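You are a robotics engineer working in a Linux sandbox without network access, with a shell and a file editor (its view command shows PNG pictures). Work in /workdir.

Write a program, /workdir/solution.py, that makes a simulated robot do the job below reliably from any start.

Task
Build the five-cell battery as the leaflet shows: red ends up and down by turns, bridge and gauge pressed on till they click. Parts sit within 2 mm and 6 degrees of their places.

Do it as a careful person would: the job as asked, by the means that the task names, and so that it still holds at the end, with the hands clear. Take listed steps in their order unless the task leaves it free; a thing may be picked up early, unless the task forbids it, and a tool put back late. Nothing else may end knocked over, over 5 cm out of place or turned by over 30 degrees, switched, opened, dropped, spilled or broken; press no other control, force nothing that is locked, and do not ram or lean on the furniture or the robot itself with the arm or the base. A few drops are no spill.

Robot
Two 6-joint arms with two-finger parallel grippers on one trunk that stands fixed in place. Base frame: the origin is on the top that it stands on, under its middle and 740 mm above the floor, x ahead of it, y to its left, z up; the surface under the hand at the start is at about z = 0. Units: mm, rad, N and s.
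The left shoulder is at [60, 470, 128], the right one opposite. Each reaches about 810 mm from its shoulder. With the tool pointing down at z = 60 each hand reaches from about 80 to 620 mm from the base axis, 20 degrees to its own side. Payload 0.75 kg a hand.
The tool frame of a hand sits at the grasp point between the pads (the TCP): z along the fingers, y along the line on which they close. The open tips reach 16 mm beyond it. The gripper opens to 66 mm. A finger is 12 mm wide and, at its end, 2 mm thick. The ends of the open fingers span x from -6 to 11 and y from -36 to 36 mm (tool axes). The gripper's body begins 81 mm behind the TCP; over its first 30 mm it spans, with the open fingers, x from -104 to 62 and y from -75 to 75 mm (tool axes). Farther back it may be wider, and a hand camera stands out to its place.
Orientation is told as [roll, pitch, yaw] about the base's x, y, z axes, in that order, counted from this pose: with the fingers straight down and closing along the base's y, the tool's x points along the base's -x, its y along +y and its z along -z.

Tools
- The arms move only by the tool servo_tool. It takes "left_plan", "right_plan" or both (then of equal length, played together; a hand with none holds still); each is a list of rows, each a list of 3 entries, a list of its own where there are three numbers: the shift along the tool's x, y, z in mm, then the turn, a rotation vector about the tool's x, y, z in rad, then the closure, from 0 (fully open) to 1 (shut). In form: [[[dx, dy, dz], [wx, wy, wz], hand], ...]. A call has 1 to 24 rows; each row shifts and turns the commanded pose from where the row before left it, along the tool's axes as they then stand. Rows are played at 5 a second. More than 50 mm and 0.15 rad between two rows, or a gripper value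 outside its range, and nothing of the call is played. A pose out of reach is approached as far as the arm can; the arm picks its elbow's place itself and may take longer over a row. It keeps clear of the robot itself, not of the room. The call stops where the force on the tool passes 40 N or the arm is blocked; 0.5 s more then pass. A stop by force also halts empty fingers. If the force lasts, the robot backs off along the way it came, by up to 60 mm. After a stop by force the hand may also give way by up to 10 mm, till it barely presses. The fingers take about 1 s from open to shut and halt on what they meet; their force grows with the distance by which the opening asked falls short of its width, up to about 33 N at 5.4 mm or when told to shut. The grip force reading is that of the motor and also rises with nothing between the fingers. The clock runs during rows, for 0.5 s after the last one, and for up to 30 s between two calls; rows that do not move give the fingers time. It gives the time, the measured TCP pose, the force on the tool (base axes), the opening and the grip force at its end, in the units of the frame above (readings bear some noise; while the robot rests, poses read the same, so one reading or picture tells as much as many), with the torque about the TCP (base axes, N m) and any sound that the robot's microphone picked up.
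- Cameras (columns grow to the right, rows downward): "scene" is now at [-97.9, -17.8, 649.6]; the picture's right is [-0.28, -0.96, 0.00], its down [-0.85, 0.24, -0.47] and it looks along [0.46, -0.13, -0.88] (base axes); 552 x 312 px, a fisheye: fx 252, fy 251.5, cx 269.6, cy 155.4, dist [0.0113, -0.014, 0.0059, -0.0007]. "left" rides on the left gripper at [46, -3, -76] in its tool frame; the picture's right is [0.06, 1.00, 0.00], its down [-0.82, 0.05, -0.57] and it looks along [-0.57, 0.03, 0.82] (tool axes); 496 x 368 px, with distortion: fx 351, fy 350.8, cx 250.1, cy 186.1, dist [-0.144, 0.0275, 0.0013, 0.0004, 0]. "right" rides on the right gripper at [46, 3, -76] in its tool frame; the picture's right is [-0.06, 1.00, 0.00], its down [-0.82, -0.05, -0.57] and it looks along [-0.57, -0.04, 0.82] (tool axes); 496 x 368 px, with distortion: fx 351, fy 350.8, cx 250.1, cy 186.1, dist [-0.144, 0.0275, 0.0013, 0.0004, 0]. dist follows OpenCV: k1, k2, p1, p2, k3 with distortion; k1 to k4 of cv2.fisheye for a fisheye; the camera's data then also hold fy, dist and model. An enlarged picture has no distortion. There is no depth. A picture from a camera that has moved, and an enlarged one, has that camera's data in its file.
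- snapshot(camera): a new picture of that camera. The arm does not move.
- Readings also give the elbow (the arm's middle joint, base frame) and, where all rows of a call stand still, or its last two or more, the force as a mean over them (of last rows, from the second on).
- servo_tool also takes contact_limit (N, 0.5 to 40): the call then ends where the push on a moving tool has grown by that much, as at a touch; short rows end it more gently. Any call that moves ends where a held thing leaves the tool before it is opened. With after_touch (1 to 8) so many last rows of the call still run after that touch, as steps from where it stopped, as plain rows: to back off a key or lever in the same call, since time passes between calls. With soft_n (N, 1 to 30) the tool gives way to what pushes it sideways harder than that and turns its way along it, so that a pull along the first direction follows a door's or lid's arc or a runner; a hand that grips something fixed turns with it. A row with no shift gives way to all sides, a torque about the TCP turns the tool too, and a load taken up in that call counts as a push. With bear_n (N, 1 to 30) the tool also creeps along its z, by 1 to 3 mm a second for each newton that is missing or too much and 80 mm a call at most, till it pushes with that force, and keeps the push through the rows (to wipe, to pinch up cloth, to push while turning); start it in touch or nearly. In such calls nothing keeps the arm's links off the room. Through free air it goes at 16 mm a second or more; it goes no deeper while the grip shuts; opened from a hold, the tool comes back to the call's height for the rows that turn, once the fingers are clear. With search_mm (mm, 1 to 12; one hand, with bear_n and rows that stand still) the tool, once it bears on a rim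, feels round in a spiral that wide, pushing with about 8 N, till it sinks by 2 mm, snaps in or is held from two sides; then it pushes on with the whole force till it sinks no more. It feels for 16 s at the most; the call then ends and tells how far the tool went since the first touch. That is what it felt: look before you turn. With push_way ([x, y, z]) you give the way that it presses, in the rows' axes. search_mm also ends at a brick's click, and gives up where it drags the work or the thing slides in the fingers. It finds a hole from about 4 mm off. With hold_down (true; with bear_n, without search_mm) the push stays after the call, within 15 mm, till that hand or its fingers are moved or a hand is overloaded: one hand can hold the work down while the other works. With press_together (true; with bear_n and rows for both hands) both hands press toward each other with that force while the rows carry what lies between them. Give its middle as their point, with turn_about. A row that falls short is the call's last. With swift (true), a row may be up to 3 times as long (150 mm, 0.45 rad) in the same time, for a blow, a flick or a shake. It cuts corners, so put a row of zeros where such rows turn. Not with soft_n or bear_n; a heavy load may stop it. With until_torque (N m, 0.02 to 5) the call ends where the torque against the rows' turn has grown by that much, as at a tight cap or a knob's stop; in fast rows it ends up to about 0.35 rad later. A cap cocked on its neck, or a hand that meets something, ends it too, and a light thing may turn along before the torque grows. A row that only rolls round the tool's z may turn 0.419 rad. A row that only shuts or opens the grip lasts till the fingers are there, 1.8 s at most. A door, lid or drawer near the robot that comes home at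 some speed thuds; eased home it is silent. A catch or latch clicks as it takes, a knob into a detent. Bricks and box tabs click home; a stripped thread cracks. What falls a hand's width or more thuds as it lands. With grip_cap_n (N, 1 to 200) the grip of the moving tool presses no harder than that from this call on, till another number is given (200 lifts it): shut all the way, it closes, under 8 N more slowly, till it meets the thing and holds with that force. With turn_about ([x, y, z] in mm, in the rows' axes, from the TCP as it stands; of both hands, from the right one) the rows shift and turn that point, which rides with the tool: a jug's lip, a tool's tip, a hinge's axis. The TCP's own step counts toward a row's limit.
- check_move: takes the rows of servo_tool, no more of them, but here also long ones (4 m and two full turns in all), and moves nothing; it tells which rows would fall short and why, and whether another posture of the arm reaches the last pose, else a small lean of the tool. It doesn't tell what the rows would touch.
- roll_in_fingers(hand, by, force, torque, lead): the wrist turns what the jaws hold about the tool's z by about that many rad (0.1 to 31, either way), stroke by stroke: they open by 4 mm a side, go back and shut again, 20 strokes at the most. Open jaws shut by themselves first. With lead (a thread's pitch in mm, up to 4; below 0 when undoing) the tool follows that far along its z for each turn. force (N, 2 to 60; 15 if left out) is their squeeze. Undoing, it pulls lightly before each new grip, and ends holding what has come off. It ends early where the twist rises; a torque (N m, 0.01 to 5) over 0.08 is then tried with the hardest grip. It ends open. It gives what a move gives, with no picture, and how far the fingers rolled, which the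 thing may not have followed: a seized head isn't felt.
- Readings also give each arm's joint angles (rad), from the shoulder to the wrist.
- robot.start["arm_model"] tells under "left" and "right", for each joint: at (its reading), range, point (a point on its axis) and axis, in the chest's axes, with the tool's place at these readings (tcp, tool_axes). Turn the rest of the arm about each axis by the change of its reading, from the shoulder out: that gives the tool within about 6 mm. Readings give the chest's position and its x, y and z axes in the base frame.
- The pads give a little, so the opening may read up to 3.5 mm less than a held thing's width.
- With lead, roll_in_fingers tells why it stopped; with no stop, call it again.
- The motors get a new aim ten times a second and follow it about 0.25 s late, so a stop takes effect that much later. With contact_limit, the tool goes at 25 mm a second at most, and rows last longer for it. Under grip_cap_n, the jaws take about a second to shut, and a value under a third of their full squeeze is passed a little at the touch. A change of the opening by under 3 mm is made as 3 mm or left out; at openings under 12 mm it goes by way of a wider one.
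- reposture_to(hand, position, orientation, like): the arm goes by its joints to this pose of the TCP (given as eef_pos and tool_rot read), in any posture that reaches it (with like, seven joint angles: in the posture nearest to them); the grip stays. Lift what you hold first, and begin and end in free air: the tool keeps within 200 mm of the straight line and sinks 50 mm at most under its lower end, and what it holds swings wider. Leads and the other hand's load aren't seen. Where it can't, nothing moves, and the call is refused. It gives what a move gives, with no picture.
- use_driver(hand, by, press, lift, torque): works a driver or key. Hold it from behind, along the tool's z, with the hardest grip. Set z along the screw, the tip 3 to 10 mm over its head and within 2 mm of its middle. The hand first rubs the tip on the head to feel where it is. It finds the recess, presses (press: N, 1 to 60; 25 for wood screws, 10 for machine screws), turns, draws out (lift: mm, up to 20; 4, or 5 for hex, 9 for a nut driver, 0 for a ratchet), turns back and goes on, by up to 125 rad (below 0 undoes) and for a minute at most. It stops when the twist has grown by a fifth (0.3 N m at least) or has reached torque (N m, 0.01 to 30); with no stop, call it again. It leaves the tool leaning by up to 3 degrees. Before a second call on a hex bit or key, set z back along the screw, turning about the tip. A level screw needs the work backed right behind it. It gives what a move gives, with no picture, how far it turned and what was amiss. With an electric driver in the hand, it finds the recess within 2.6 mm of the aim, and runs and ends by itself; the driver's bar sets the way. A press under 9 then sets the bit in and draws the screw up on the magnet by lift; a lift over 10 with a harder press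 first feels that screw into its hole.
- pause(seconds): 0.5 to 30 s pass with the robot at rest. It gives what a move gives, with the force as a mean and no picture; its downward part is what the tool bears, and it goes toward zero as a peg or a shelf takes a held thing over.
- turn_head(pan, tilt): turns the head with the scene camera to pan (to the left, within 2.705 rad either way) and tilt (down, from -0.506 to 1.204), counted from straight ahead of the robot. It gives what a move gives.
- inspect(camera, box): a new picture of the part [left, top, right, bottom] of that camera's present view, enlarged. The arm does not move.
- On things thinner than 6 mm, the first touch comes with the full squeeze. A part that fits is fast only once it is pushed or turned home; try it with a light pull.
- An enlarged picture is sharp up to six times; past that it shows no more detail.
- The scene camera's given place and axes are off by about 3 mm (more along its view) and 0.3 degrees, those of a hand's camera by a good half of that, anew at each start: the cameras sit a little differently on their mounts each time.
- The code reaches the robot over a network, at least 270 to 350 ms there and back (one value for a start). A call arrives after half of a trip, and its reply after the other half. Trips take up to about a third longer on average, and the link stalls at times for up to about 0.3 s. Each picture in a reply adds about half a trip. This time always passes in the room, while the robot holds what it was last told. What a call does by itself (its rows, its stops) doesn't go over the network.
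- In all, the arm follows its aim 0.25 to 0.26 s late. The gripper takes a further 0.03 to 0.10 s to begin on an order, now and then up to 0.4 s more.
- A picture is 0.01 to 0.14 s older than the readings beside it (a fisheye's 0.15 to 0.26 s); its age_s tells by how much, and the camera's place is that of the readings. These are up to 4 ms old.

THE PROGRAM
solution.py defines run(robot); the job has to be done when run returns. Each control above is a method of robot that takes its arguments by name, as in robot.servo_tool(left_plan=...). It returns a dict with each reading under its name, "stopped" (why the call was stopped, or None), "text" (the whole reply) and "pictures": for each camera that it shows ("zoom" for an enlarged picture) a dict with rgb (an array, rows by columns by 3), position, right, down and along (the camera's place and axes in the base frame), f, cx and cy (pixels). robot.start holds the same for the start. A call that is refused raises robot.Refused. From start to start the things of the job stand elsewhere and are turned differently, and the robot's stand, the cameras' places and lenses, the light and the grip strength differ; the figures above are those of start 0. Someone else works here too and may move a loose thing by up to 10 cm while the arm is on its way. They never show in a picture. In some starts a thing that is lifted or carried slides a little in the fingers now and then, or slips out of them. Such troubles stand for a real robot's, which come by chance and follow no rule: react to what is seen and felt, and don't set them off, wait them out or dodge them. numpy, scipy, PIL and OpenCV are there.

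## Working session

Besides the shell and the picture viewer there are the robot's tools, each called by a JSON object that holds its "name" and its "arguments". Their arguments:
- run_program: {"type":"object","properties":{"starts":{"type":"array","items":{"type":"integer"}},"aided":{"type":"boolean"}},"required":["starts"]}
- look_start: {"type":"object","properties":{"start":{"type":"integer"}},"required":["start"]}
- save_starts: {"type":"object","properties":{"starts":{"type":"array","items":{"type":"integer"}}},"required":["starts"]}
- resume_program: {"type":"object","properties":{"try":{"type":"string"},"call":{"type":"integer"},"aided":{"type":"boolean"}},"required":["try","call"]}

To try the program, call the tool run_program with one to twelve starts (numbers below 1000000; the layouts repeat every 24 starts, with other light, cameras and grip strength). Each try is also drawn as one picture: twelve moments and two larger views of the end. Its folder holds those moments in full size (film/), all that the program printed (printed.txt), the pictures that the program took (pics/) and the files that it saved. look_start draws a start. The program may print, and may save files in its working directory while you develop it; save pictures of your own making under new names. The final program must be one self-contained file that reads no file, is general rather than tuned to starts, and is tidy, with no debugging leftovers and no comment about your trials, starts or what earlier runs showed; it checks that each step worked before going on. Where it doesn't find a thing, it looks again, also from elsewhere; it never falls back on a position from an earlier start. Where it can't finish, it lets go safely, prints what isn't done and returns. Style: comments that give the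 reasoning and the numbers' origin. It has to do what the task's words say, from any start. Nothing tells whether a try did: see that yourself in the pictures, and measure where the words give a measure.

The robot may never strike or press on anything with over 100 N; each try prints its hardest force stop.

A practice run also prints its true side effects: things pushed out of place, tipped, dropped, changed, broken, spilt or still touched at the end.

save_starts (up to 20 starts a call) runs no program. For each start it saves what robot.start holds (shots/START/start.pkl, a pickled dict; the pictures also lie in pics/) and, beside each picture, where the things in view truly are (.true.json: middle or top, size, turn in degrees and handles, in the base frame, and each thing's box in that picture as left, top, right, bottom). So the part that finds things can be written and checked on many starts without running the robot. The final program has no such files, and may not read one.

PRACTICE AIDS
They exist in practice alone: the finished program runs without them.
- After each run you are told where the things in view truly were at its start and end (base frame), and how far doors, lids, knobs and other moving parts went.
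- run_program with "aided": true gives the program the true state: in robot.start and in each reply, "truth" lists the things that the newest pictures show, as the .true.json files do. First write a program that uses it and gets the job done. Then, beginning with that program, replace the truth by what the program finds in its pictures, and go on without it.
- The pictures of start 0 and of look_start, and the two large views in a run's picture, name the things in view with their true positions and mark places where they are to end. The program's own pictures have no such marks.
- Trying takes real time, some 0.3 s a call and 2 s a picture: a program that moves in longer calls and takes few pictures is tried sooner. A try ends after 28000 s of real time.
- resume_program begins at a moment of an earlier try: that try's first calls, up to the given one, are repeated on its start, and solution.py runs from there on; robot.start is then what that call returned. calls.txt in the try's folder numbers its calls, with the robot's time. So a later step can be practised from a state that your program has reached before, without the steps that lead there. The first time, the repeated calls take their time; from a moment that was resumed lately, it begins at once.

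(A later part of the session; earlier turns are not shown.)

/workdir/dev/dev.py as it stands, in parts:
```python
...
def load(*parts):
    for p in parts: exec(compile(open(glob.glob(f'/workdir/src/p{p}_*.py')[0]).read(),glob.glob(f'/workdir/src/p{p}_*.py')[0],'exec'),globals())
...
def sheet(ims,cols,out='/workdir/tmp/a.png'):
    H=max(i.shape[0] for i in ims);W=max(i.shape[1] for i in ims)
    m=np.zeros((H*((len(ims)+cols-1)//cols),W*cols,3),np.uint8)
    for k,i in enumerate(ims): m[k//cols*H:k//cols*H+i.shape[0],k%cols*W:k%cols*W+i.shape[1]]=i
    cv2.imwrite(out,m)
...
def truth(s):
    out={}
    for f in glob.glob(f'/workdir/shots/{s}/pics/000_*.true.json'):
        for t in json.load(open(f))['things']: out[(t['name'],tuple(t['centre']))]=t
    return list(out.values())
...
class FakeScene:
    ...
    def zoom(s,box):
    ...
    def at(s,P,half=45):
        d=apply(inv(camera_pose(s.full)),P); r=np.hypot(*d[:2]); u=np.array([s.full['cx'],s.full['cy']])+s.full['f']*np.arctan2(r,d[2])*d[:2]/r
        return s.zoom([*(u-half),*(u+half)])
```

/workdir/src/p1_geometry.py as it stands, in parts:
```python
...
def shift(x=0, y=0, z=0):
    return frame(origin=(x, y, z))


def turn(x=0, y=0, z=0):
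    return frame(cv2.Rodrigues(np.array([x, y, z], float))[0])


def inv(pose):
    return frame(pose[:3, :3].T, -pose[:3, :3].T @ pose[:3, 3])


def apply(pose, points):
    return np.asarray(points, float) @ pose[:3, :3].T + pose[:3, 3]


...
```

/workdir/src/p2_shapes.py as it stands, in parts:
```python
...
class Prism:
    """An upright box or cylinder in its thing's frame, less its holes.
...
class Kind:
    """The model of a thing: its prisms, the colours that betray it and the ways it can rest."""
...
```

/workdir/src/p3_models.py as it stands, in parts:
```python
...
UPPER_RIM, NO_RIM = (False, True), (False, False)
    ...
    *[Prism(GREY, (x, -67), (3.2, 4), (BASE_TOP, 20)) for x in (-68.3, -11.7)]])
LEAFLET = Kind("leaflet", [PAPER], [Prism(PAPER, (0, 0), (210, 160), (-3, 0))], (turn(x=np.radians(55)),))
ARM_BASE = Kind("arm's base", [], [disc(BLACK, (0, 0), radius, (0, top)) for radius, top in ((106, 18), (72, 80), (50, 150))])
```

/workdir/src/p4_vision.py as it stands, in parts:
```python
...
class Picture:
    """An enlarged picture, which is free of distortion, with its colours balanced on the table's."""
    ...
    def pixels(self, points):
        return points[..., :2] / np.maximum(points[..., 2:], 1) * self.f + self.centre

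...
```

```bash
cd /workdir; cat src/p5_arm.py dev/dev.py
```

```text
# ---------------------------------------------------------------- the arm

# The right arm's sizes and joint ranges, as robot.start["arm_model"] gives them (its third joint is fixed).
SHOULDER, UPPER_ARM, FOREARM, WRIST = np.array([60., -470., 128.]), np.array([60., 0., 300.]), 300., 199.8
# The ranges are cut by 0.1 rad to leave room for corrections; the wrist's bend keeps off its singularity at 0.
LOWEST, HIGHEST = np.array([-2.95, -1.7, 0.35, -2.95, 0.3, -2.95]), np.array([2.95, 1.12, 3.0, 2.95, 2.1, 2.95])
DOWN = turn(y=np.pi)                # the tool's axes when its roll, pitch and yaw are 0
WIDE = 66.                          # the gripper's full opening


def links(joints):
    """The frames after the six joints, the last of them moved out to the TCP."""
    waist = frame(origin=SHOULDER) @ turn(z=joints[0])
    upper = waist @ turn(y=joints[1])
    fore = upper @ shift(*UPPER_ARM) @ turn(y=joints[2])
    rolled = fore @ shift(z=FOREARM) @ turn(z=joints[3])
    bent = rolled @ turn(y=joints[4])
    return waist, upper, fore, rolled, bent, bent @ turn(z=joints[5]) @ shift(z=WRIST)


def tool_pose(joints):
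    return links(joints)[-1]


def tool_slopes(joints):
    """The tool's twist per radian of each joint."""
    frames = links(joints)
    return np.array([adjoint(inv(frames[-1]) @ link)[:, axis] for link, axis in zip(frames, (5, 4, 4, 5, 4, 5))]).T


def joints_for(tool):
    """The elbow-up joint angles for a pose of the tool; beyond its reach the arm is stretched toward it."""
    wrist = apply(tool, (0, 0, -WRIST)) - SHOULDER
    upper, crook = np.linalg.norm(UPPER_ARM), np.arctan2(UPPER_ARM[0], UPPER_ARM[2])
    bend = np.arccos(np.clip((wrist @ wrist - upper ** 2 - FOREARM ** 2) / (2 * upper * FOREARM), -1, 1))
    lean = np.arctan2(np.hypot(*wrist[:2]), wrist[2]) - np.arctan2(FOREARM * np.sin(bend), upper + FOREARM * np.cos(bend))
    waist = np.arctan2(wrist[1], wrist[0])
    rest = inv(turn(z=waist) @ turn(y=lean + bend)) @ tool
    return np.array([waist, lean - crook, bend + crook, np.arctan2(rest[1, 2], rest[0, 2]),
                     np.arccos(np.clip(rest[2, 2], -1, 1)), np.arctan2(rest[2, 1], -rest[2, 0])])


def in_range(joints):
    return (joints > LOWEST).all() and (joints < HIGHEST).all()


def read_tool(reply):
    return frame(Rotation.from_euler("xyz", reply["right_tool_rot"]).as_matrix(), reply["right_eef_pos"]) @ DOWN


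def stride(before, after):
    """The move between two sets of joint angles, in rows of the longest kind (50 mm, 0.15 rad) less a margin."""
    move = twist(inv(tool_pose(before)) @ tool_pose(after))
    return max(np.linalg.norm(move[:3]) / 48, np.linalg.norm(move[3:]) / 0.144)


def paced(way, pace):
    """Rows along a list of joint angles, at `pace` of the top speed, gentle at both ends."""
    gone = np.cumsum([0] + [stride(a, b) + 1e-9 for a, b in zip(way, way[1:])])
    count = int(gone[-1] / pace + 2)
    speed = np.minimum(1, np.minimum(np.arange(count) + 0.7, count - 0.3 - np.arange(count)) / 2)
    marks = np.cumsum(speed) / speed.sum() * gone[-1]
    return list(np.array([np.interp(marks, gone, joint) for joint in np.transpose(way)]).T)


class Arm:
    """Drives the right arm by its joint readings, making up for the joints' sag and friction.

    A joint that turns comes to rest at its aim, plus its sag, less its drag in the way it turned.
    Both are learned after every free move, starting from what is usual for this arm.
    """

    def __init__(self, robot):
        self.robot = robot
        self.note(robot.start)
        self.aim, self.closure = self.joints, 0.
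        self.sag, self.drag = np.zeros(6), np.array([3, 17, 11, 4, 5, 4]) * 1e-3
        self.doubt = np.array([np.diag([8e-3, 0.3 * drag]) ** 2 for drag in self.drag])

    def note(self, reply):
        self.reply, self.joints, self.opening = reply, joints_for(read_tool(reply)), reply["right_grip_width"]

    def play(self, aims, **options):
        """Send joint aims as rows; a step that is too long for one row is split."""
        rows = []
        for aim in aims:
            for between in np.linspace(self.aim, aim, int(1.03 * stride(self.aim, aim)) + 2)[1:]:
                move = twist(inv(tool_pose(self.aim)) @ tool_pose(between))
                rows.append([move[:3].tolist(), move[3:].tolist(), self.closure])
                self.aim = between
        for part in np.array_split(np.arange(len(rows)), -(-len(rows) // 24)):
            self.note(self.robot.servo_tool(right_plan=[rows[k] for k in part], **options))
            if self.reply["stopped"]:
                self.aim = self.joints
                raise Trouble(f"the arm stopped: {self.reply['stopped']}")

    def follow(self, rows, opening=None, free=True):
        """Move through these joint readings, one a row; `free` says that nothing is touched on the way."""
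        if opening is not None:
            self.closure = 1 - float(opening) / WIDE
        trail = [self.joints] * 3 + rows
        # A joint has to be led by its whole drag as soon as it is to turn by 2 mrad.
        ways = [np.clip((row - earlier) / 2e-3, -1, 1) for row, earlier in zip(rows, trail)]
        aims = [row - self.sag + way * self.drag for row, way in zip(rows, ways)]
        self.play(aims + aims[-1:])
        self.doubt[:, 0, 0] += (1e-3 + 8e-3 * min(1, np.linalg.norm(rows[-1] - trail[0]))) ** 2
        for j in np.flatnonzero(abs(ways[-1]) == 1) if free else ():
            weights = np.array([1, -ways[-1][j]])
            gain = self.doubt[j] @ weights / (weights @ self.doubt[j] @ weights + 2e-3 ** 2)
            self.sag[j], self.drag[j] = (self.sag[j], self.drag[j]) + gain * (self.joints[j] - rows[-1][j])
            self.doubt[j] -= np.outer(gain, weights @ self.doubt[j])

    def grip(self, opening):
        """Work the fingers alone, and wait for them."""
        self.closure = 1 - float(opening) / WIDE
        self.play([self.aim] * 2)


def slab(*sections):
    """Corners of a solid between two rectangles, each given as z, two x and two y."""
    return np.array([(x, y, z) for z, xs, ys in sections for x, y in product(xs, ys)], float)


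def finger(side, opening):
    """A finger's three pieces in the tool's frame: a wedge, thin at the tip, whose pad leans back a little."""
    sections = [(z, xs, side * (opening / 2 + np.array(ys))) for z, xs, ys in (
        (16, (-3, 8), (0, 2)), (-30, (-19, 24), (3, 23)), (-52, (-28, 33), (5, 28)), (-75, (-20, 25), (6, 28)))]
    return [slab(*pair) for pair in zip(sections, sections[1:])]


def block(xs, ys, zs):
    return slab(*[(z, xs, ys) for z in zs])


# The finger rail, the camera, the bracket opposite it and the wrist, in the tool's frame.
HAND = [block((-24, 32), (-75, 75), (-75, -104)), block((32, 62), (-11, 11), (-68, -92)),
        block((-108, -20), (-26, 26), (-98, -150)), block((-42, 42), (-42, 42), (-104, -235))]


def studded(piece, gap):
    """Points on the faces of a piece, about `gap` apart."""
    corners = piece.reshape(2, 2, 2, 3)
    counts = [2 + int(np.linalg.norm(np.diff(corners, axis=k), axis=3).max() / gap) for k in range(3)]
    shares = [np.linspace((1, 0), (0, 1), count) for count in counts]
    outer = np.ones(counts, bool)
    outer[1:-1, 1:-1, 1:-1] = False
    return np.einsum("ai,bj,ck,ijkx->abcx", *shares, corners)[outer]


import sys,pickle,json,glob,time
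def load(*parts):
    for p in parts: exec(compile(open(glob.glob(f'/workdir/src/p{p}_*.py')[0]).read(),glob.glob(f'/workdir/src/p{p}_*.py')[0],'exec'),globals())
load(1,2,3,4,5)
np.set_printoptions(precision=2,suppress=True,linewidth=180)
def sheet(ims,cols,out='/workdir/tmp/a.png'):
    H=max(i.shape[0] for i in ims);W=max(i.shape[1] for i in ims)
    m=np.zeros((H*((len(ims)+cols-1)//cols),W*cols,3),np.uint8)
    for k,i in enumerate(ims): m[k//cols*H:k//cols*H+i.shape[0],k%cols*W:k%cols*W+i.shape[1]]=i
    cv2.imwrite(out,m)
def overlay(pic,bodies,which=None,scale=1,gamma=0.7,text=None,crop=None):
    im=(255*(pic.rgb/255)**gamma).astype(np.uint8)[:,:,::-1].copy()
    im[pic.hidden]=im[pic.hidden]//4*3+np.array([50,0,0],np.uint8)
    im=cv2.resize(im,None,fx=scale,fy=scale,interpolation=cv2.INTER_CUBIC)
    for i in (range(len(bodies)) if which is None else which):
        E=visible_edges(pic,[bodies[i]]+bodies[:i]+bodies[i+1:])
        if not len(E.points): continue
        off,w=find_edges(pic,E,3)
        for k,uv in enumerate(E.pixels):
            good=w[k]>0.15 and abs(off[k])<1.2
            cv2.circle(im,tuple(np.round(((uv+.5)*scale-.5)*16).astype(int)),12,(0,255,0) if good else (0,0,255),-1,cv2.LINE_AA,4)
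    if crop:
        c=(pic.pixels(apply(bodies[0][1],bodies[0][0].middle))*scale).astype(int)
        im=cv2.getRectSubPix(im,(crop,crop),(float(c[0]),float(c[1])))
    if text: cv2.putText(im,text,(3,14),0,0.45,(0,0,0),3); cv2.putText(im,text,(3,14),0,0.45,(0,255,255),1)
    return im
def truth(s):
    out={}
    for f in glob.glob(f'/workdir/shots/{s}/pics/000_*.true.json'):
        for t in json.load(open(f))['things']: out[(t['name'],tuple(t['centre']))]=t
    return list(out.values())
def tiles(s): return [e['r']['pictures']['zoom'] for e in pickle.load(open(f'/workdir/survey/{s}.pkl','rb'))[2:]]
def bundle(make,par,views,fixed=(),rounds=(5,4,3,3,2,2)):
    keys=[k for k in par if k not in fixed]
    for reach in rounds:
        H=np.eye(len(keys)); b=np.zeros(len(keys)); K=make(**par)
        for v in views:
            pic=v['pic']; F=fit_edges(pic,[(K,v['T'])]+v.get('others',[]),v['T'],v['doubt'],(reach,reach))
            if F is None: continue
            v['T']=F.pose; v['q']=F.quality
            E=visible_edges(pic,[(K,v['T'])]+v.get('others',[])); off,w=find_edges(pic,E,reach); J=slopes(pic,v['T'],E.points,E.normals)
            eye=inv(v['T'])[:3,3]; P0=K.edges(eye)[:,:3]
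            from scipy.spatial import cKDTree
            idx=cKDTree(P0).query(E.points)[1]; Jp=[]
            for k in keys:
                P1=v.setdefault('c',{}).get(k)
                key=(reach,k,tuple(par.values()))
                if key not in CACHE: CACHE[key]=make(**{**par,k:par[k]+1e-5})
                P1=CACHE[key].edges(eye)[:,:3]
                Jp.append((((P1-P0)/1e-5)[idx]*J[:,:3]).sum(1) if len(P1)==len(P0) else 0*w)
            Jp=np.array(Jp).T; w=w/(1+(off/(reach/2))**2)**2
            A=np.linalg.inv(J.T@(J*w[:,None])+np.linalg.inv(v['doubt'])); C=Jp.T@(J*w[:,None])
            H+=Jp.T@(Jp*w[:,None])-C@A@C.T; b+=Jp.T@(w*off)-C@A@(J.T@(w*off))
        for k,x in zip(keys,np.linalg.solve(H,b)): par[k]+=x
    print({k:(round(float(par[k]),2),round(float(s),2)) for k,s in zip(keys,np.sqrt(np.diag(np.linalg.inv(H))))}); print('quality',np.array([v.get('q',0) for v in views]))
CACHE={}
def fisheye_rays(s,uv):
    K=np.array([[s['f'],0,s['cx']],[0,s['fy'],s['cy']],[0,0,1]])
    return cv2.fisheye.undistortPoints(np.array(uv,float)[None],K,np.array(s['dist'],float))[0]
class FakeScene:
    def __init__(s,n):
        L=pickle.load(open(f'/workdir/survey/{n}.pkl','rb')); s.full=L[1]['r']['pictures']['scene']; s.tiles=[e['r']['pictures']['zoom'] for e in L[2:]]
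    def zoom(s,box):
        l,t,r,b=box; xy=fisheye_rays(s.full,[(l,t),(r,t),(l,b),(r,b)]); lo,hi=xy.min(0),xy.max(0)
        f=min(552/(hi-lo).max(),2060); c=275.5-f*(lo+hi)/2
        out=np.zeros((552,552,3),np.uint8)
        for d in s.tiles:
            k=f/d['f']; rgb=d['rgb'] if k>0.7 else cv2.GaussianBlur(d['rgb'],(0,0),0.45/k)
            M=np.array([[k,0,c[0]-k*d['cx']],[0,k,c[1]-k*d['cy']]])
            im=cv2.warpAffine(rgb,M,(552,552),flags=cv2.INTER_CUBIC); m=np.zeros((552,552),np.uint8); m[4:-4,4:-4]=1
            m=cv2.warpAffine(m,M,(552,552),flags=cv2.INTER_NEAREST)>0; out[m]=im[m]
        return {**s.tiles[0],'rgb':out,'f':f,'cx':c[0],'cy':c[1]}
    def at(s,P,half=45):
        d=apply(inv(camera_pose(s.full)),P); r=np.hypot(*d[:2]); u=np.array([s.full['cx'],s.full['cy']])+s.full['f']*np.arctan2(r,d[2])*d[:2]/r
        return s.zoom([*(u-half),*(u+half)])
```

```bash
cd /workdir; cat solution.py | head -60; ls runs | head -50; ls runs/006_start9 runs/005_start0; cat dev/explib.py | head -80
```

```text
"""Build the five-cell battery with the right arm.

Every thing on the bench has a model made of boxes and cylinders. Its edges are fitted to the
pictures, and one Kalman filter turns these fits into the poses of the things and into the
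errors of the arm's joints and of both cameras. Each part is looked at before it is gripped,
again in the fingers, and once more in its place. Units: mm, rad, N and s.
"""
from collections import namedtuple
from itertools import product

import cv2
import numpy as np
from scipy.spatial.transform import Rotation


class Trouble(Exception):
    """A step did not go as it should; the bench has to be looked over again."""


# ---------------------------------------------------------------- poses, as 4 x 4 matrices

def frame(rotation=np.eye(3), origin=(0, 0, 0)):
    pose = np.eye(4)
    pose[:3, :3], pose[:3, 3] = rotation, origin
    return pose


def shift(x=0, y=0, z=0):
    return frame(origin=(x, y, z))


def turn(x=0, y=0, z=0):
    return frame(cv2.Rodrigues(np.array([x, y, z], float))[0])


def inv(pose):
    return frame(pose[:3, :3].T, -pose[:3, :3].T @ pose[:3, 3])


def apply(pose, points):
    return np.asarray(points, float) @ pose[:3, :3].T + pose[:3, 3]


def step(x):
    """The pose of a twist: three shifts, then a rotation vector."""
    return shift(*x[:3]) @ turn(*x[3:])


def twist(pose):
    return np.r_[pose[:3, 3], Rotation.from_matrix(pose[:3, :3]).as_rotvec()]


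def adjoint(pose):
    """Carries a small twist from the axes of `pose` into those that `pose` is given in."""
    rotation = pose[:3, :3]
    return np.block([[rotation, np.cross(pose[:3, 3], rotation.T).T], [np.zeros((3, 3)), rotation]])


def spread(sigmas, axes=np.eye(4)):
    """Covariance of a pose whose six errors are independent along `axes`, given in its own frame."""
003_start0
004_start0
005_start0
006_start9
007_start9
008_start0
008_start1
009_start10
009_start11
009_start12
009_start2
009_start3
009_start4
009_start5
009_start6
009_start7
009_start8
009_start9
010_start13
010_start14
010_start15
010_start16
010_start17
010_start18
010_start19
010_start20
010_start21
010_start22
010_start23
011_start5
runs/005_start0:
calls.txt
film
film.png
log.pkl
pics
printed.txt
solution.py

runs/006_start9:
calls.txt
film
film.png
log.pkl
pics
printed.txt
solution.py
import numpy as np, pickle, cv2, time
from scipy.spatial.transform import Rotation as Rot
np.set_printoptions(precision=2,suppress=True,linewidth=160)
R0=np.diag([-1.,1,-1])
LOG=[]
SH=np.array([60,-470,128.]);UP=np.hypot(60,300);UA=np.arctan2(60,300);FO=300.;WR=199.8
LO=np.array([-3.054,-1.815,0.035,-3.054,-1.832,-3.054]);HI=np.array([3.054,1.221,3.106,3.054,2.199,3.054])
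def Rz(a): c,s=np.cos(a),np.sin(a); return np.array([[c,-s,0],[s,c,0],[0,0,1.]])
def Ry(a): c,s=np.cos(a),np.sin(a); return np.array([[c,0,s],[0,1,0],[-s,0,c]])
def fk(q):
    A=Rz(q[0])@Ry(q[1]); e=SH+A@np.array([60,0,300.])
    B=A@Ry(q[2]); w=e+B[:,2]*FO
    R=B@Rz(q[3])@Ry(q[4])@Rz(q[5])
    return w+R[:,2]*WR,R
def ik(p,R):
    w=p-R[:,2]*WR-SH; r=np.hypot(w[0],w[1]); d=np.linalg.norm(w)
    c=(d*d-UP*UP-FO*FO)/(2*UP*FO)
    if abs(c)>1: return None
    b=np.arccos(c); a=np.arctan2(r,w[2])-np.arctan2(FO*np.sin(b),UP+FO*c)
    q1=np.arctan2(w[1],w[0]); q2=a-UA; q3=b+UA
    M=(Rz(q1)@Ry(q2+q3)).T@R
    return np.array([q1,q2,q3,np.arctan2(M[1,2],M[0,2]),np.arccos(np.clip(M[2,2],-1,1)),np.arctan2(M[2,1],-M[2,0])])
def pose(r,h='right'):
    return np.array(r[h+'_eef_pos']), Rot.from_euler('xyz',r[h+'_tool_rot']).as_matrix()@R0
def ori(yaw=0,pitch=0,roll=0):
    return Rot.from_euler('xyz',np.radians([roll,pitch,yaw])).as_matrix()@R0
def proj(p,P):
    d=np.array(P,float)-p['position']
    x,y,z=d@p['right'],d@p['down'],d@p['along']
    k=p['dist']
    if p['model']=='fisheye':
        rr=np.hypot(x,y); th=np.arctan2(rr,z)
        td=th*(1+k[0]*th**2+k[1]*th**4+k[2]*th**6+k[3]*th**8)
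        return p['cx']+p['f']*td*x/rr, p['cy']+p['fy']*td*y/rr
    x/=z;y/=z;r2=x*x+y*y;s=1+k[0]*r2+k[1]*r2*r2
    return p['cx']+p['f']*x*s, p['cy']+p['fy']*y*s
def rec(tag,r,**k):
    LOG.append(dict(tag=tag,r=r,wall=time.time(),**k)); return r
def dump():
    pickle.dump(LOG,open('log.pkl','wb'))
class Arm:
    def __init__(s,robot):
        s.robot=robot; s.r=robot.start; s.cmd=ik(*pose(s.r)); s.g=0
    def q(s): return ik(*pose(s.r))
    def play(s,qs,g=None,tag='play',**k):
        if g is not None: s.g=g
        for i in range(0,len(qs),24):
            rows=[];p,R=fk(s.cmd)
            for q in qs[i:i+24]:
                p1,R1=fk(q)
                rows.append([[float(v) for v in R.T@(p1-p)],[float(v) for v in Rot.from_matrix(R.T@R1).as_rotvec()],s.g]); p,R=p1,R1; s.cmd=np.array(q)
            s.r=rec(tag,s.robot.servo_tool(right_plan=rows,**k),cmd=s.cmd.copy(),qs=np.array(qs[i:i+24]))
            if s.r['stopped']: print('STOP',s.r['stopped'])
    def goq(s,q,g=None,hold=0,step=35,astep=0.13):
        n=1
        while True:
            qs=[s.cmd+(q-s.cmd)*(i+1)/n for i in range(n)]
            ps=[fk(a) for a in [s.cmd]+qs]
            if all(np.linalg.norm(a[0]-b[0])<step and Rot.from_matrix(a[1].T@b[1]).magnitude()<astep for a,b in zip(ps,ps[1:])): break
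            n+=1
        s.play(qs+[q]*hold,g)
    def go(s,p,R,g=None,hold=2):
        q=ik(np.array(p,float),R)
        if q is None or (q<LO).any() or (q>HI).any(): print('unreachable',p); return False
        s.goq(q,g,hold); return True
CAM=np.array([46,3,-76.])
def view(P,yaw,pitch,d,off=20):
    R=ori(yaw,pitch); ray=np.array([-np.sin(np.radians(off)),0,np.cos(np.radians(off))])
    return np.array(P)-R@(CAM+ray*d),R
```

View /workdir/start0/pics/000_scene.png

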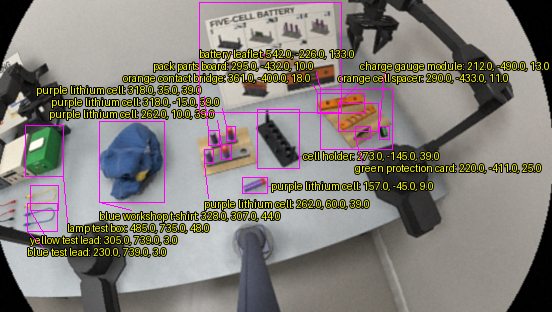

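```bash
cd /workdir/dev; cat > t1.py <<'E'
from dev import *
for s in (0,2):
    for t in truth(s): print(s,t)
L=pickle.load(open('/workdir/survey/2.pkl','rb'))
for e in L: print(e['tag'], e['r'].keys() if e is L[1] else '')
print({k:v for k,v in L[2]['r']['pictures']['zoom'].items() if k!='rgb'})
print(L[1]['r']['text'][:1500])
st=pickle.load(open('/workdir/shots/0/start.pkl','rb')); print(st.keys()); 
for k,v in st['pictures'].items(): print(k,{a:b for a,b in v.items() if a!='rgb'})
ims=[FakeScene(s).zoom([130,40,400,310])['rgb'][:,:,::-1] for s in (2,5,9,22)]
sheet(ims,2)
E
python t1.py
```

```text
0 {'name': 'cell holder', 'centre': [273.0, -145.0, 39.0], 'size': [164.0, 60.0, 78.0], 'yaw': -166.0, 'tilt': 0, 'foot_top_z': [0.0, 78.0]}
0 {'name': 'green protection card', 'centre': [220.0, -411.0, 25.0], 'size': [56.0, 6.0, 38.0], 'yaw': -75.0, 'tilt': 2, 'foot_top_z': [6.0, 44.0]}
0 {'name': 'purple lithium cell', 'centre': [262.0, 10.0, 39.0], 'size': [18.0, 18.0, 65.0], 'yaw': -90.0, 'tilt': 0, 'foot_top_z': [6.0, 71.0]}
0 {'name': 'purple lithium cell', 'centre': [262.0, 60.0, 39.0], 'size': [18.0, 18.0, 65.0], 'yaw': -90.0, 'tilt': 180, 'foot_top_z': [6.0, 71.0]}
0 {'name': 'purple lithium cell', 'centre': [318.0, -15.0, 39.0], 'size': [18.0, 18.0, 65.0], 'yaw': -90.0, 'tilt': 0, 'foot_top_z': [6.0, 71.0]}
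0 {'name': 'purple lithium cell', 'centre': [318.0, 35.0, 39.0], 'size': [18.0, 18.0, 65.0], 'yaw': -90.0, 'tilt': 180, 'foot_top_z': [6.0, 71.0]}
0 {'name': 'purple lithium cell', 'centre': [157.0, -45.0, 9.0], 'size': [18.0, 18.0, 65.0], 'yaw': -171.0, 'tilt': 90, 'foot_top_z': [-4.0, 22.0]}
0 {'name': 'orange cell spacer', 'centre': [290.0, -433.0, 11.0], 'size': [160.0, 28.0, 9.0], 'yaw': -75.0, 'tilt': 0, 'foot_top_z': [6.0, 15.0]}
0 {'name': 'orange contact bridge', 'centre': [361.0, -400.0, 18.0], 'size': [164.0, 32.0, 23.0], 'yaw': 88.0, 'tilt': 0, 'foot_top_z': [6.0, 29.0]}
0 {'name': 'charge gauge module', 'centre': [212.0, -490.0, 13.0], 'size': [34.0, 18.0, 18.0], 'yaw': -4.0, 'tilt': 13, 'foot_top_z': [0.0, 26.0]}
0 {'name': 'pack parts board', 'centre': [295.0, -432.0, 10.0], 'size': [190.0, 170.0, 20.0], 'yaw': -75.0, 'tilt': 0, 'foot_top_z': [0.0, 20.0]}
0 {'name': 'blue workshop t-shirt', 'centre': [328.0, 307.0, 44.0], 'corners': [[243.0, 408.0, 2.0], [265.0, 232.0, 61.0], [418.0, 236.0, 3.0], [393.0, 455.0, 7.0]], 'top_z': 144.0, 'own_corners': [[422.0, 316.0, 4.0], [318.0, 288.0, 2.0], [409.0, 436.0, 12.0], [397.0, 248.0, 1.0]], 'lies_open': 0.12, 'neck': [218.0, 340.0, 4.0], 'box': [-7, -17, 235, 38]}
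0 {'name': 'battery leaflet', 'centre': [542.0, -226.0, 133.0], 'size': [420.0, 193.0, 265.0], 'yaw': -89.0, 'tilt': 0, 'foot_top_z': [0.0, 265.0]}
0 {'name': 'lamp test box', 'centre': [485.0, 735.0, 48.0], 'size': [120.0, 150.0, 95.0], 'yaw': -90.0, 'tilt': 0, 'foot_top_z': [0.0, 95.0], 'box': [431, 57, 514, 238]}
0 {'name': 'yellow test lead', 'centre': [305.0, 739.0, 3.0], 'corners': [[285.0, 815.0, 6.0], [294.0, 673.0, 2.0], [323.0, 679.0, 2.0], [325.0, 815.0, 6.0]], 'top_z': 6.0}
0 {'name': 'blue test lead', 'centre': [230.0, 739.0, 3.0], 'corners': [[210.0, 815.0, 6.0], [213.0, 680.0, 2.0], [242.0, 679.0, 2.0], [250.0, 815.0, 6.0]], 'top_z': 6.0}
2 {'name': 'cell holder', 'centre': [317.0, -192.0, 39.0], 'size': [164.0, 60.0, 78.0], 'yaw': 171.0, 'tilt': 0, 'foot_top_z': [0.0, 78.0]}
2 {'name': 'green protection card', 'centre': [233.0, -365.0, 25.0], 'size': [56.0, 6.0, 38.0], 'yaw': -90.0, 'tilt': 2, 'foot_top_z': [6.0, 44.0]}
2 {'name': 'purple lithium cell', 'centre': [139.0, 2.0, 9.0], 'size': [18.0, 18.0, 65.0], 'yaw': 5.0, 'tilt': 90, 'foot_top_z': [0.0, 19.0]}
2 {'name': 'purple lithium cell', 'centre': [266.0, 65.0, 39.0], 'size': [18.0, 18.0, 65.0], 'yaw': -94.0, 'tilt': 180, 'foot_top_z': [6.0, 71.0]}
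2 {'name': 'purple lithium cell', 'centre': [320.0, -51.0, 15.0], 'size': [18.0, 18.0, 65.0], 'yaw': 59.0, 'tilt': 90, 'foot_top_z': [4.0, 26.0]}
2 {'name': 'purple lithium cell', 'centre': [321.0, 37.0, 39.0], 'size': [18.0, 18.0, 65.0], 'yaw': -94.0, 'tilt': 180, 'foot_top_z': [6.0, 71.0]}
2 {'name': 'purple lithium cell', 'centre': [263.0, -60.0, 15.0], 'size': [18.0, 18.0, 65.0], 'yaw': 87.0, 'tilt': 90, 'foot_top_z': [5.0, 25.0]}
2 {'name': 'orange cell spacer', 'centre': [295.0, -405.0, 11.0], 'size': [160.0, 28.0, 9.0], 'yaw': -90.0, 'tilt': 0, 'foot_top_z': [6.0, 15.0]}
2 {'name': 'orange contact bridge', 'centre': [389.0, -360.0, 17.0], 'size': [164.0, 32.0, 23.0], 'yaw': -78.0, 'tilt': 10, 'foot_top_z': [0.0, 34.0]}
2 {'name': 'charge gauge module', 'centre': [194.0, -497.0, 9.0], 'size': [34.0, 18.0, 18.0], 'yaw': -100.0, 'tilt': 90, 'foot_top_z': [0.0, 18.0]}
2 {'name': 'blue workshop t-shirt', 'centre': [328.0, 308.0, 44.0], 'corners': [[243.0, 409.0, 2.0], [265.0, 232.0, 61.0], [418.0, 236.0, 3.0], [392.0, 455.0, 7.0]], 'top_z': 144.0, 'own_corners': [[422.0, 316.0, 4.0], [318.0, 288.0, 2.0], [408.0, 436.0, 12.0], [397.0, 248.0, 1.0]], 'lies_open': 0.12, 'neck': [217.0, 340.0, 4.0], 'box': [-9, -17, 240, 73]}
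2 {'name': 'pack parts board', 'centre': [300.0, -405.0, 10.0], 'size': [190.0, 170.0, 20.0], 'yaw': -90.0, 'tilt': 0, 'foot_top_z': [0.0, 20.0]}
2 {'name': 'lamp test box', 'centre': [485.0, 735.0, 48.0], 'size': [120.0, 150.0, 95.0], 'yaw': -90.0, 'tilt': 0, 'foot_top_z': [0.0, 95.0], 'box': [476, 62, 513, 259]}
2 {'name': 'yellow test lead', 'centre': [305.0, 739.0, 3.0], 'corners': [[285.0, 815.0, 6.0], [294.0, 673.0, 2.0], [323.0, 680.0, 2.0], [325.0, 815.0, 6.0]], 'top_z': 6.0}
2 {'name': 'blue test lead', 'centre': [230.0, 739.0, 3.0], 'corners': [[210.0, 815.0, 6.0], [213.0, 680.0, 2.0], [242.0, 679.0, 2.0], [250.0, 815.0, 6.0]], 'top_z': 6.0}
head 
scene dict_keys(['stopped', 'text', 'taken', 'pictures'])
over 
tile 
tile 
tile 
tile 
tile 
tile 
{'position': array([-98.8, -33.4, 654.8]), 'right': array([-0.48, -0.88,  0.  ]), 'down': array([-0.74,  0.4 , -0.54]), 'along': array([ 0.48, -0.26, -0.84]), 'f': 321.0, 'cx': 260.4, 'cy': 274.4, 'age_s': 0.234}
taken
dict_keys(['stopped', 'text', 'time', 'left_eef_pos', 'left_tool_rot', 'left_wrist_force', 'left_moment', 'left_grip_width', 'left_grasp_force', 'left_joint angles', 'left_elbow', 'right_eef_pos', 'right_tool_rot', 'right_wrist_force', 'right_moment', 'right_grip_width', 'right_grasp_force', 'right_joint angles', 'right_elbow', 'chest position', 'chest axes', 'head pan, tilt', 'pictures', 'arm_model'])
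scene {'position': array([-97.9, -17.8, 649.6]), 'right': array([-0.28, -0.96,  0.  ]), 'down': array([-0.85,  0.24, -0.47]), 'along': array([ 0.46, -0.13, -0.88]), 'f': 252.0, 'cx': 269.6, 'cy': 155.4, 'fy': 251.5, 'dist': array([ 0.01, -0.01,  0.01, -0.  ]), 'model': 'fisheye', 'age_s': 0.229}
right {'position': array([ 309. , -416.7,  324.6]), 'right': array([ 0.06,  1.  , -0.  ]), 'down': array([ 0.82, -0.05,  0.57]), 'along': array([ 0.57, -0.04, -0.82]), 'f': 351.0, 'cx': 250.1, 'cy': 186.1, 'fy': 350.8, 'dist': array([-0.14,  0.03,  0.  ,  0.  ,  0.  ]), 'model': 'radial', 'age_s': 0.111}
left {'position': array([350.8, 467.2, 319.6]), 'right': array([-0.06,  1.  ,  0.  ]), 'down': array([0.82, 0.04, 0.57]), 'along': array([ 0.57,  0.04, -0.82]), 'f': 351.0, 'cx': 250.1, 'cy': 186.1, 'fy': 350.8, 'dist': array([-0.14,  0.03,  0.  ,  0.  ,  0.  ]), 'model': 'radial', 'age_s': 0.125}
```

View /workdir/tmp/a.png

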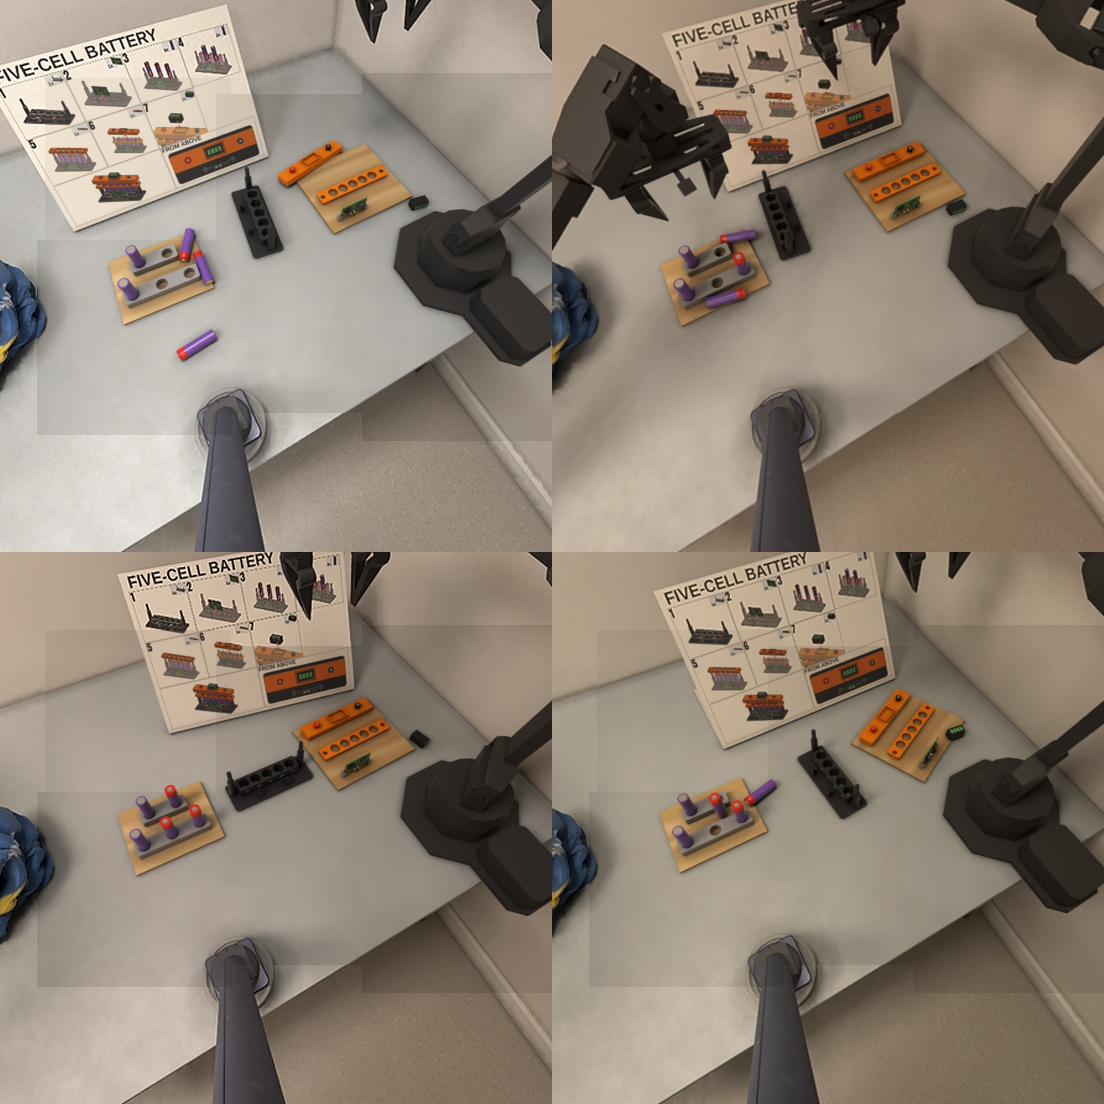

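```bash
cd /workdir/dev; cat > t1.py <<'E'
from dev import *
ims=[]
for s in (2,22):
    t=[t for t in truth(s) if 'leaflet' in t['name']]
    print(t)
    ims.append(FakeScene(s).at((500,-230,100),55)['rgb'][:,:,::-1])
sheet(ims,2)
for s in range(24):
    t=[t for t in truth(s) if 'leaflet' in t['name']]
    print(s,[(a['centre'],a['yaw'],a['size']) for a in t])
E
python t1.py; ls /workdir/runs/003_start0/pics /workdir/runs/004_start0/pics
```

```text
[]
[{'name': 'battery leaflet', 'centre': [535.0, -272.0, 133.0], 'size': [420.0, 193.0, 265.0], 'yaw': -89.0, 'tilt': 0, 'foot_top_z': [0.0, 265.0]}]
0 [([542.0, -226.0, 133.0], -89.0, [420.0, 193.0, 265.0])]
1 [([549.0, -256.0, 133.0], -93.0, [420.0, 193.0, 265.0])]
2 []
3 [([512.0, -137.0, 133.0], -89.0, [420.0, 193.0, 265.0])]
4 [([546.0, -118.0, 133.0], -82.0, [420.0, 193.0, 265.0])]
5 [([546.0, -289.0, 133.0], -91.0, [420.0, 193.0, 265.0])]
6 [([553.0, -245.0, 133.0], -87.0, [420.0, 193.0, 265.0])]
7 [([544.0, -115.0, 133.0], -100.0, [420.0, 193.0, 265.0])]
8 []
9 [([545.0, -284.0, 133.0], -101.0, [420.0, 193.0, 265.0])]
10 [([502.0, -153.0, 133.0], -90.0, [420.0, 193.0, 265.0])]
11 [([552.0, -226.0, 133.0], -91.0, [420.0, 193.0, 265.0])]
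12 [([553.0, -211.0, 133.0], -88.0, [420.0, 193.0, 265.0])]
13 [([546.0, -163.0, 133.0], -83.0, [420.0, 193.0, 265.0])]
14 [([546.0, -91.0, 133.0], -104.0, [420.0, 193.0, 265.0])]
15 [([543.0, -265.0, 133.0], -102.0, [420.0, 193.0, 265.0])]
16 [([538.0, -225.0, 133.0], -92.0, [420.0, 193.0, 265.0])]
17 [([542.0, -198.0, 133.0], -99.0, [420.0, 193.0, 265.0])]
18 [([530.0, -284.0, 133.0], -90.0, [420.0, 193.0, 265.0])]
19 [([540.0, -215.0, 133.0], -88.0, [420.0, 193.0, 265.0])]
20 [([516.0, -204.0, 133.0], -89.0, [420.0, 193.0, 265.0])]
21 [([544.0, -208.0, 133.0], -79.0, [420.0, 193.0, 265.0])]
22 [([535.0, -272.0, 133.0], -89.0, [420.0, 193.0, 265.0])]
23 [([544.0, -219.0, 133.0], -92.0, [420.0, 193.0, 265.0])]
/workdir/runs/003_start0/pics:
000_left.json
000_left.png
000_right.json
000_right.png
000_scene.json
000_scene.png
002_scene.json
002_scene.png
003_zoom.json
003_zoom.png
004_zoom.json
004_zoom.png
005_zoom.json
005_zoom.png
006_zoom.json
006_zoom.png
007_zoom.json
007_zoom.png
008_zoom.json
008_zoom.png
009_zoom.json
009_zoom.png
010_zoom.json
010_zoom.png
011_zoom.json
011_zoom.png
012_zoom.json
012_zoom.png

/workdir/runs/004_start0/pics:
000_left.json
000_left.png
000_right.json
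000_right.png
000_scene.json
000_scene.png
049_scene.json
049_scene.png
051_zoom.json
051_zoom.png
052_right.json
052_right.png
054_zoom.json
054_zoom.png
056_right.json
056_right.png
058_zoom.json
058_zoom.png
059_right.json
059_right.png
062_zoom.json
062_zoom.png
063_right.json
063_right.png
066_zoom.json
066_zoom.png
067_right.json
067_right.png
```

View /workdir/tmp/a.png

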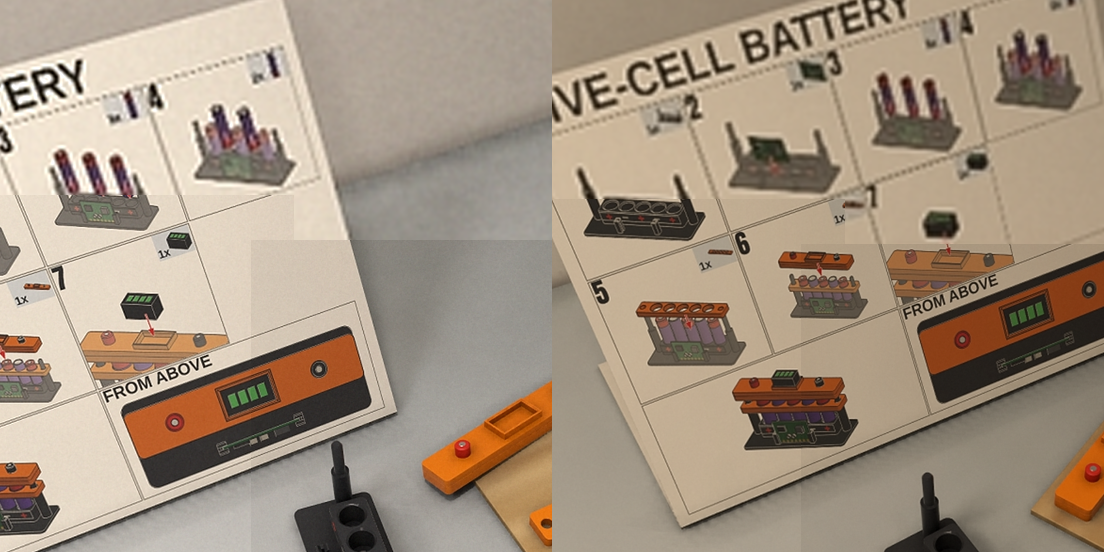

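```bash
cd /workdir/dev; cat > t1.py <<'E'
from dev import *
ims=[]
for s,ang in ((22,62),(12,62),(4,62),(10,62)):
    t=[t for t in truth(s) if 'leaflet' in t['name']][0]
    T=shift(*t['centre'][:2])@turn(z=np.radians(t['yaw']))@shift(y=-95,z=2)@turn(x=np.radians(ang))
    d=FakeScene(s).at(t['centre'],105); pic=Picture(d)
    X,Y=np.meshgrid(np.arange(-250,250),np.arange(330,-30,-1))
    uv=pic.pixels(apply(inv(pic.pose)@T,np.c_[X.ravel(),Y.ravel(),0*X.ravel()])).reshape(*X.shape,2)
    im=cv2.remap(d['rgb'][:,:,::-1].copy(),np.float32(uv),None,cv2.INTER_LINEAR)
    cv2.rectangle(im,(40,33),(460,330),(0,255,0),1)
    cv2.rectangle(im,(250+12,330-88),(250+193,330-18),(255,0,0),1)
    ims.append(im)
sheet(ims,2)
E
python t1.py
```

```text
(no output)
```

View /workdir/tmp/a.png

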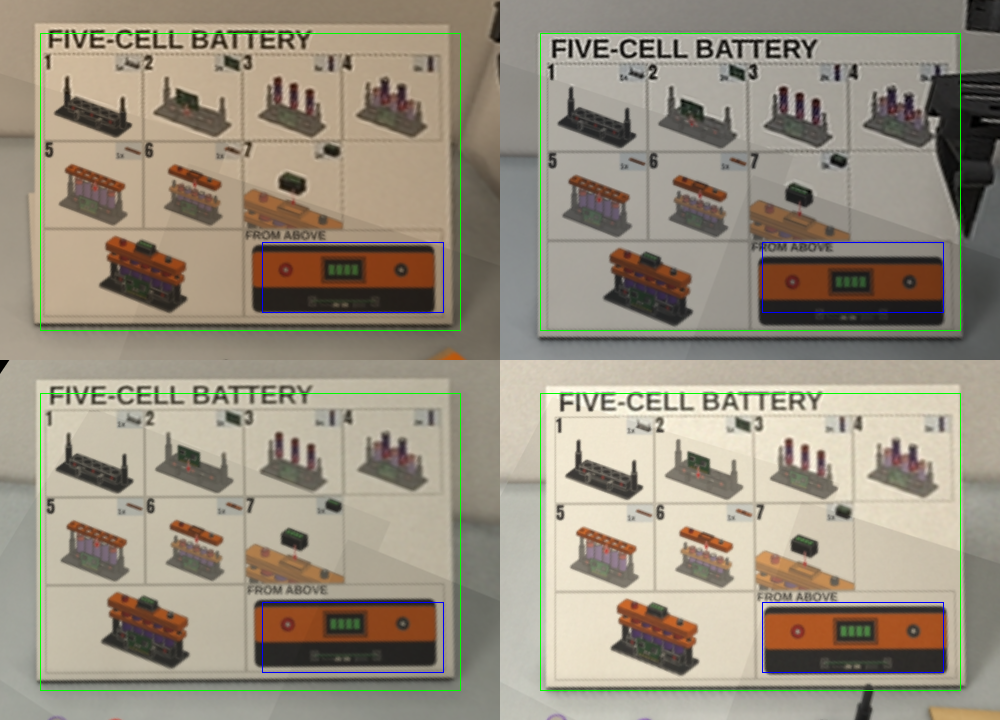

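```bash
cd /workdir; python - <<'E'
import re
s=open('src/p3_models.py').read()
old=s[s.index('LEAFLET = Kind'):s.index('ARM_BASE')]
new='''# The leaflet is an A3 sheet on a stand. It is known by its large drawing of the battery from above.
LEAFLET = Kind("leaflet", [ORANGE], [
    Prism(PAPER, (0, 148.5), (210, 148.5), (-3, 0)),
    Prism(BLACK, (101.5, 46), (92.5, 34), (0, 0.1), 6, rims=UPPER_RIM),
    Prism(ORANGE, (101.5, 57.5), (92.5, 20.5), (0.1, 0.2), 6, rims=UPPER_RIM),
    Prism(BLACK, (101.5, 54.5), (21.5, 12.5), (0.2, 0.3), rims=UPPER_RIM)],
    (turn(x=np.radians(62)),))
'''
s=s.replace(old,new)
open('src/p3_models.py','w').write(s)
E
python - <<'E'
import pickle
L=pickle.load(open('/workdir/runs/011_start5/log.pkl','rb'))
for e in L[:12]:
    r=e['r']; print(e['tag'],list(r.get('pictures',{}).keys()), r.get('time'))
r=[e['r'] for e in L if e['tag']=='play' or 'right_eef_pos' in e['r']][-1]
print(r['text']); print([k for k in r])
z=[e['r']['pictures']['zoom'] for e in L if 'zoom' in e['r'].get('pictures',{})][0]
print({k:(v.tolist() if hasattr(v,'tolist') else v) for k,v in z.items() if k!='rgb'})
E
```

```text
Traceback (most recent call last):
  File "<stdin>", line 4, in <module>
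KeyError: 'r'
```

```bash
cd /workdir; python - <<'E'
import pickle
L=pickle.load(open('/workdir/runs/006_start9/log.pkl','rb'))
for e in L[:8]:
    r=e['r']; print(e['tag'],list(r.get('pictures',{}).keys()), r.get('time'))
r=[e['r'] for e in L if 'right_eef_pos' in e['r']][-1]
print(r['text']); print([k for k in r])
z=[e['r']['pictures']['zoom'] for e in L if 'zoom' in e['r'].get('pictures',{})][0]
print({k:(v.tolist() if hasattr(v,'tolist') else v) for k,v in z.items() if k!='rgb'})
E
cat runs/011_start5/calls.txt | head -12
```

```text
start ['scene', 'right', 'left'] 0.0
scene ['scene'] None
sz ['zoom'] None
play [] 5.2
holder ['zoom'] None
play [] 8.1
holder ['zoom'] None
play [] 11.6
time: 57.6
left_eef_pos: [395.7, 469.3, 203.2]
left_tool_rot: [0.004, 0.011, -0.002]
left_wrist_force: [-0.1, -0.6, -0.6]
left_mean force: [0.18, 0.16, 0.08]
left_moment: [-0.02, 0.02, 0.02]
left_grip_width: 66.0
left_grasp_force: 0.1
left_joint angles: [0.005, -0.068, 0.0, 1.735, -0.003, 1.487, 0.003]
left_elbow: [99.0, 470.2, 431.1]
right_eef_pos: [278.4, -190.8, 179.1]
right_tool_rot: [-0.021, 0.357, 0.002]
right_wrist_force: [2.3, 3.3, 0.4]
right_mean force: [2.39, 2.24, 0.02]
right_moment: [0.01, -0.11, 0.0]
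right_grip_width: 66.0
right_grasp_force: 0.0
right_joint angles: [0.777, 0.166, 0.0, 1.566, 0.234, 1.684, 0.764]
right_elbow: [136.9, -393.9, 414.0]
right joints allow a turn about the tool's z of: [2.269, -3.665]
chest position: [-0.1, 0.0, 128.0]
chest axes: [[1.0, 0.0, 0.0], [0.0, 1.0, 0.0], [0.0, 0.0, 1.0]]
head pan, tilt: [-0.501, 1.0]
['stopped', 'text', 'time', 'left_eef_pos', 'left_tool_rot', 'left_wrist_force', 'left_mean force', 'left_moment', 'left_grip_width', 'left_grasp_force', 'left_joint angles', 'left_elbow', 'right_eef_pos', 'right_tool_rot', 'right_wrist_force', 'right_mean force', 'right_moment', 'right_grip_width', 'right_grasp_force', 'right_joint angles', 'right_elbow', "right joints allow a turn about the tool's z of", 'chest position', 'chest axes', 'head pan, tilt', 'pictures']
{'position': [-98.9, -33.4, 654.8], 'right': [-0.4799, -0.8773, 0.0], 'down': [-0.7384, 0.404, -0.54], 'along': [0.4737, -0.2592, -0.8417], 'f': 2059.2, 'cx': 405.9, 'cy': 296.0, 'age_s': 0.204}
1 2.6 s reposture_to
2 4.2 s turn_head
3 4.5 s snapshot
4 6.6 s servo_tool
5 11.5 s servo_tool
6 12.7 s servo_tool
7 13.1 s inspect
8 13.6 s inspect
9 17.6 s servo_tool
10 18.9 s servo_tool
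11 19.3 s inspect
12 19.8 s inspect
```

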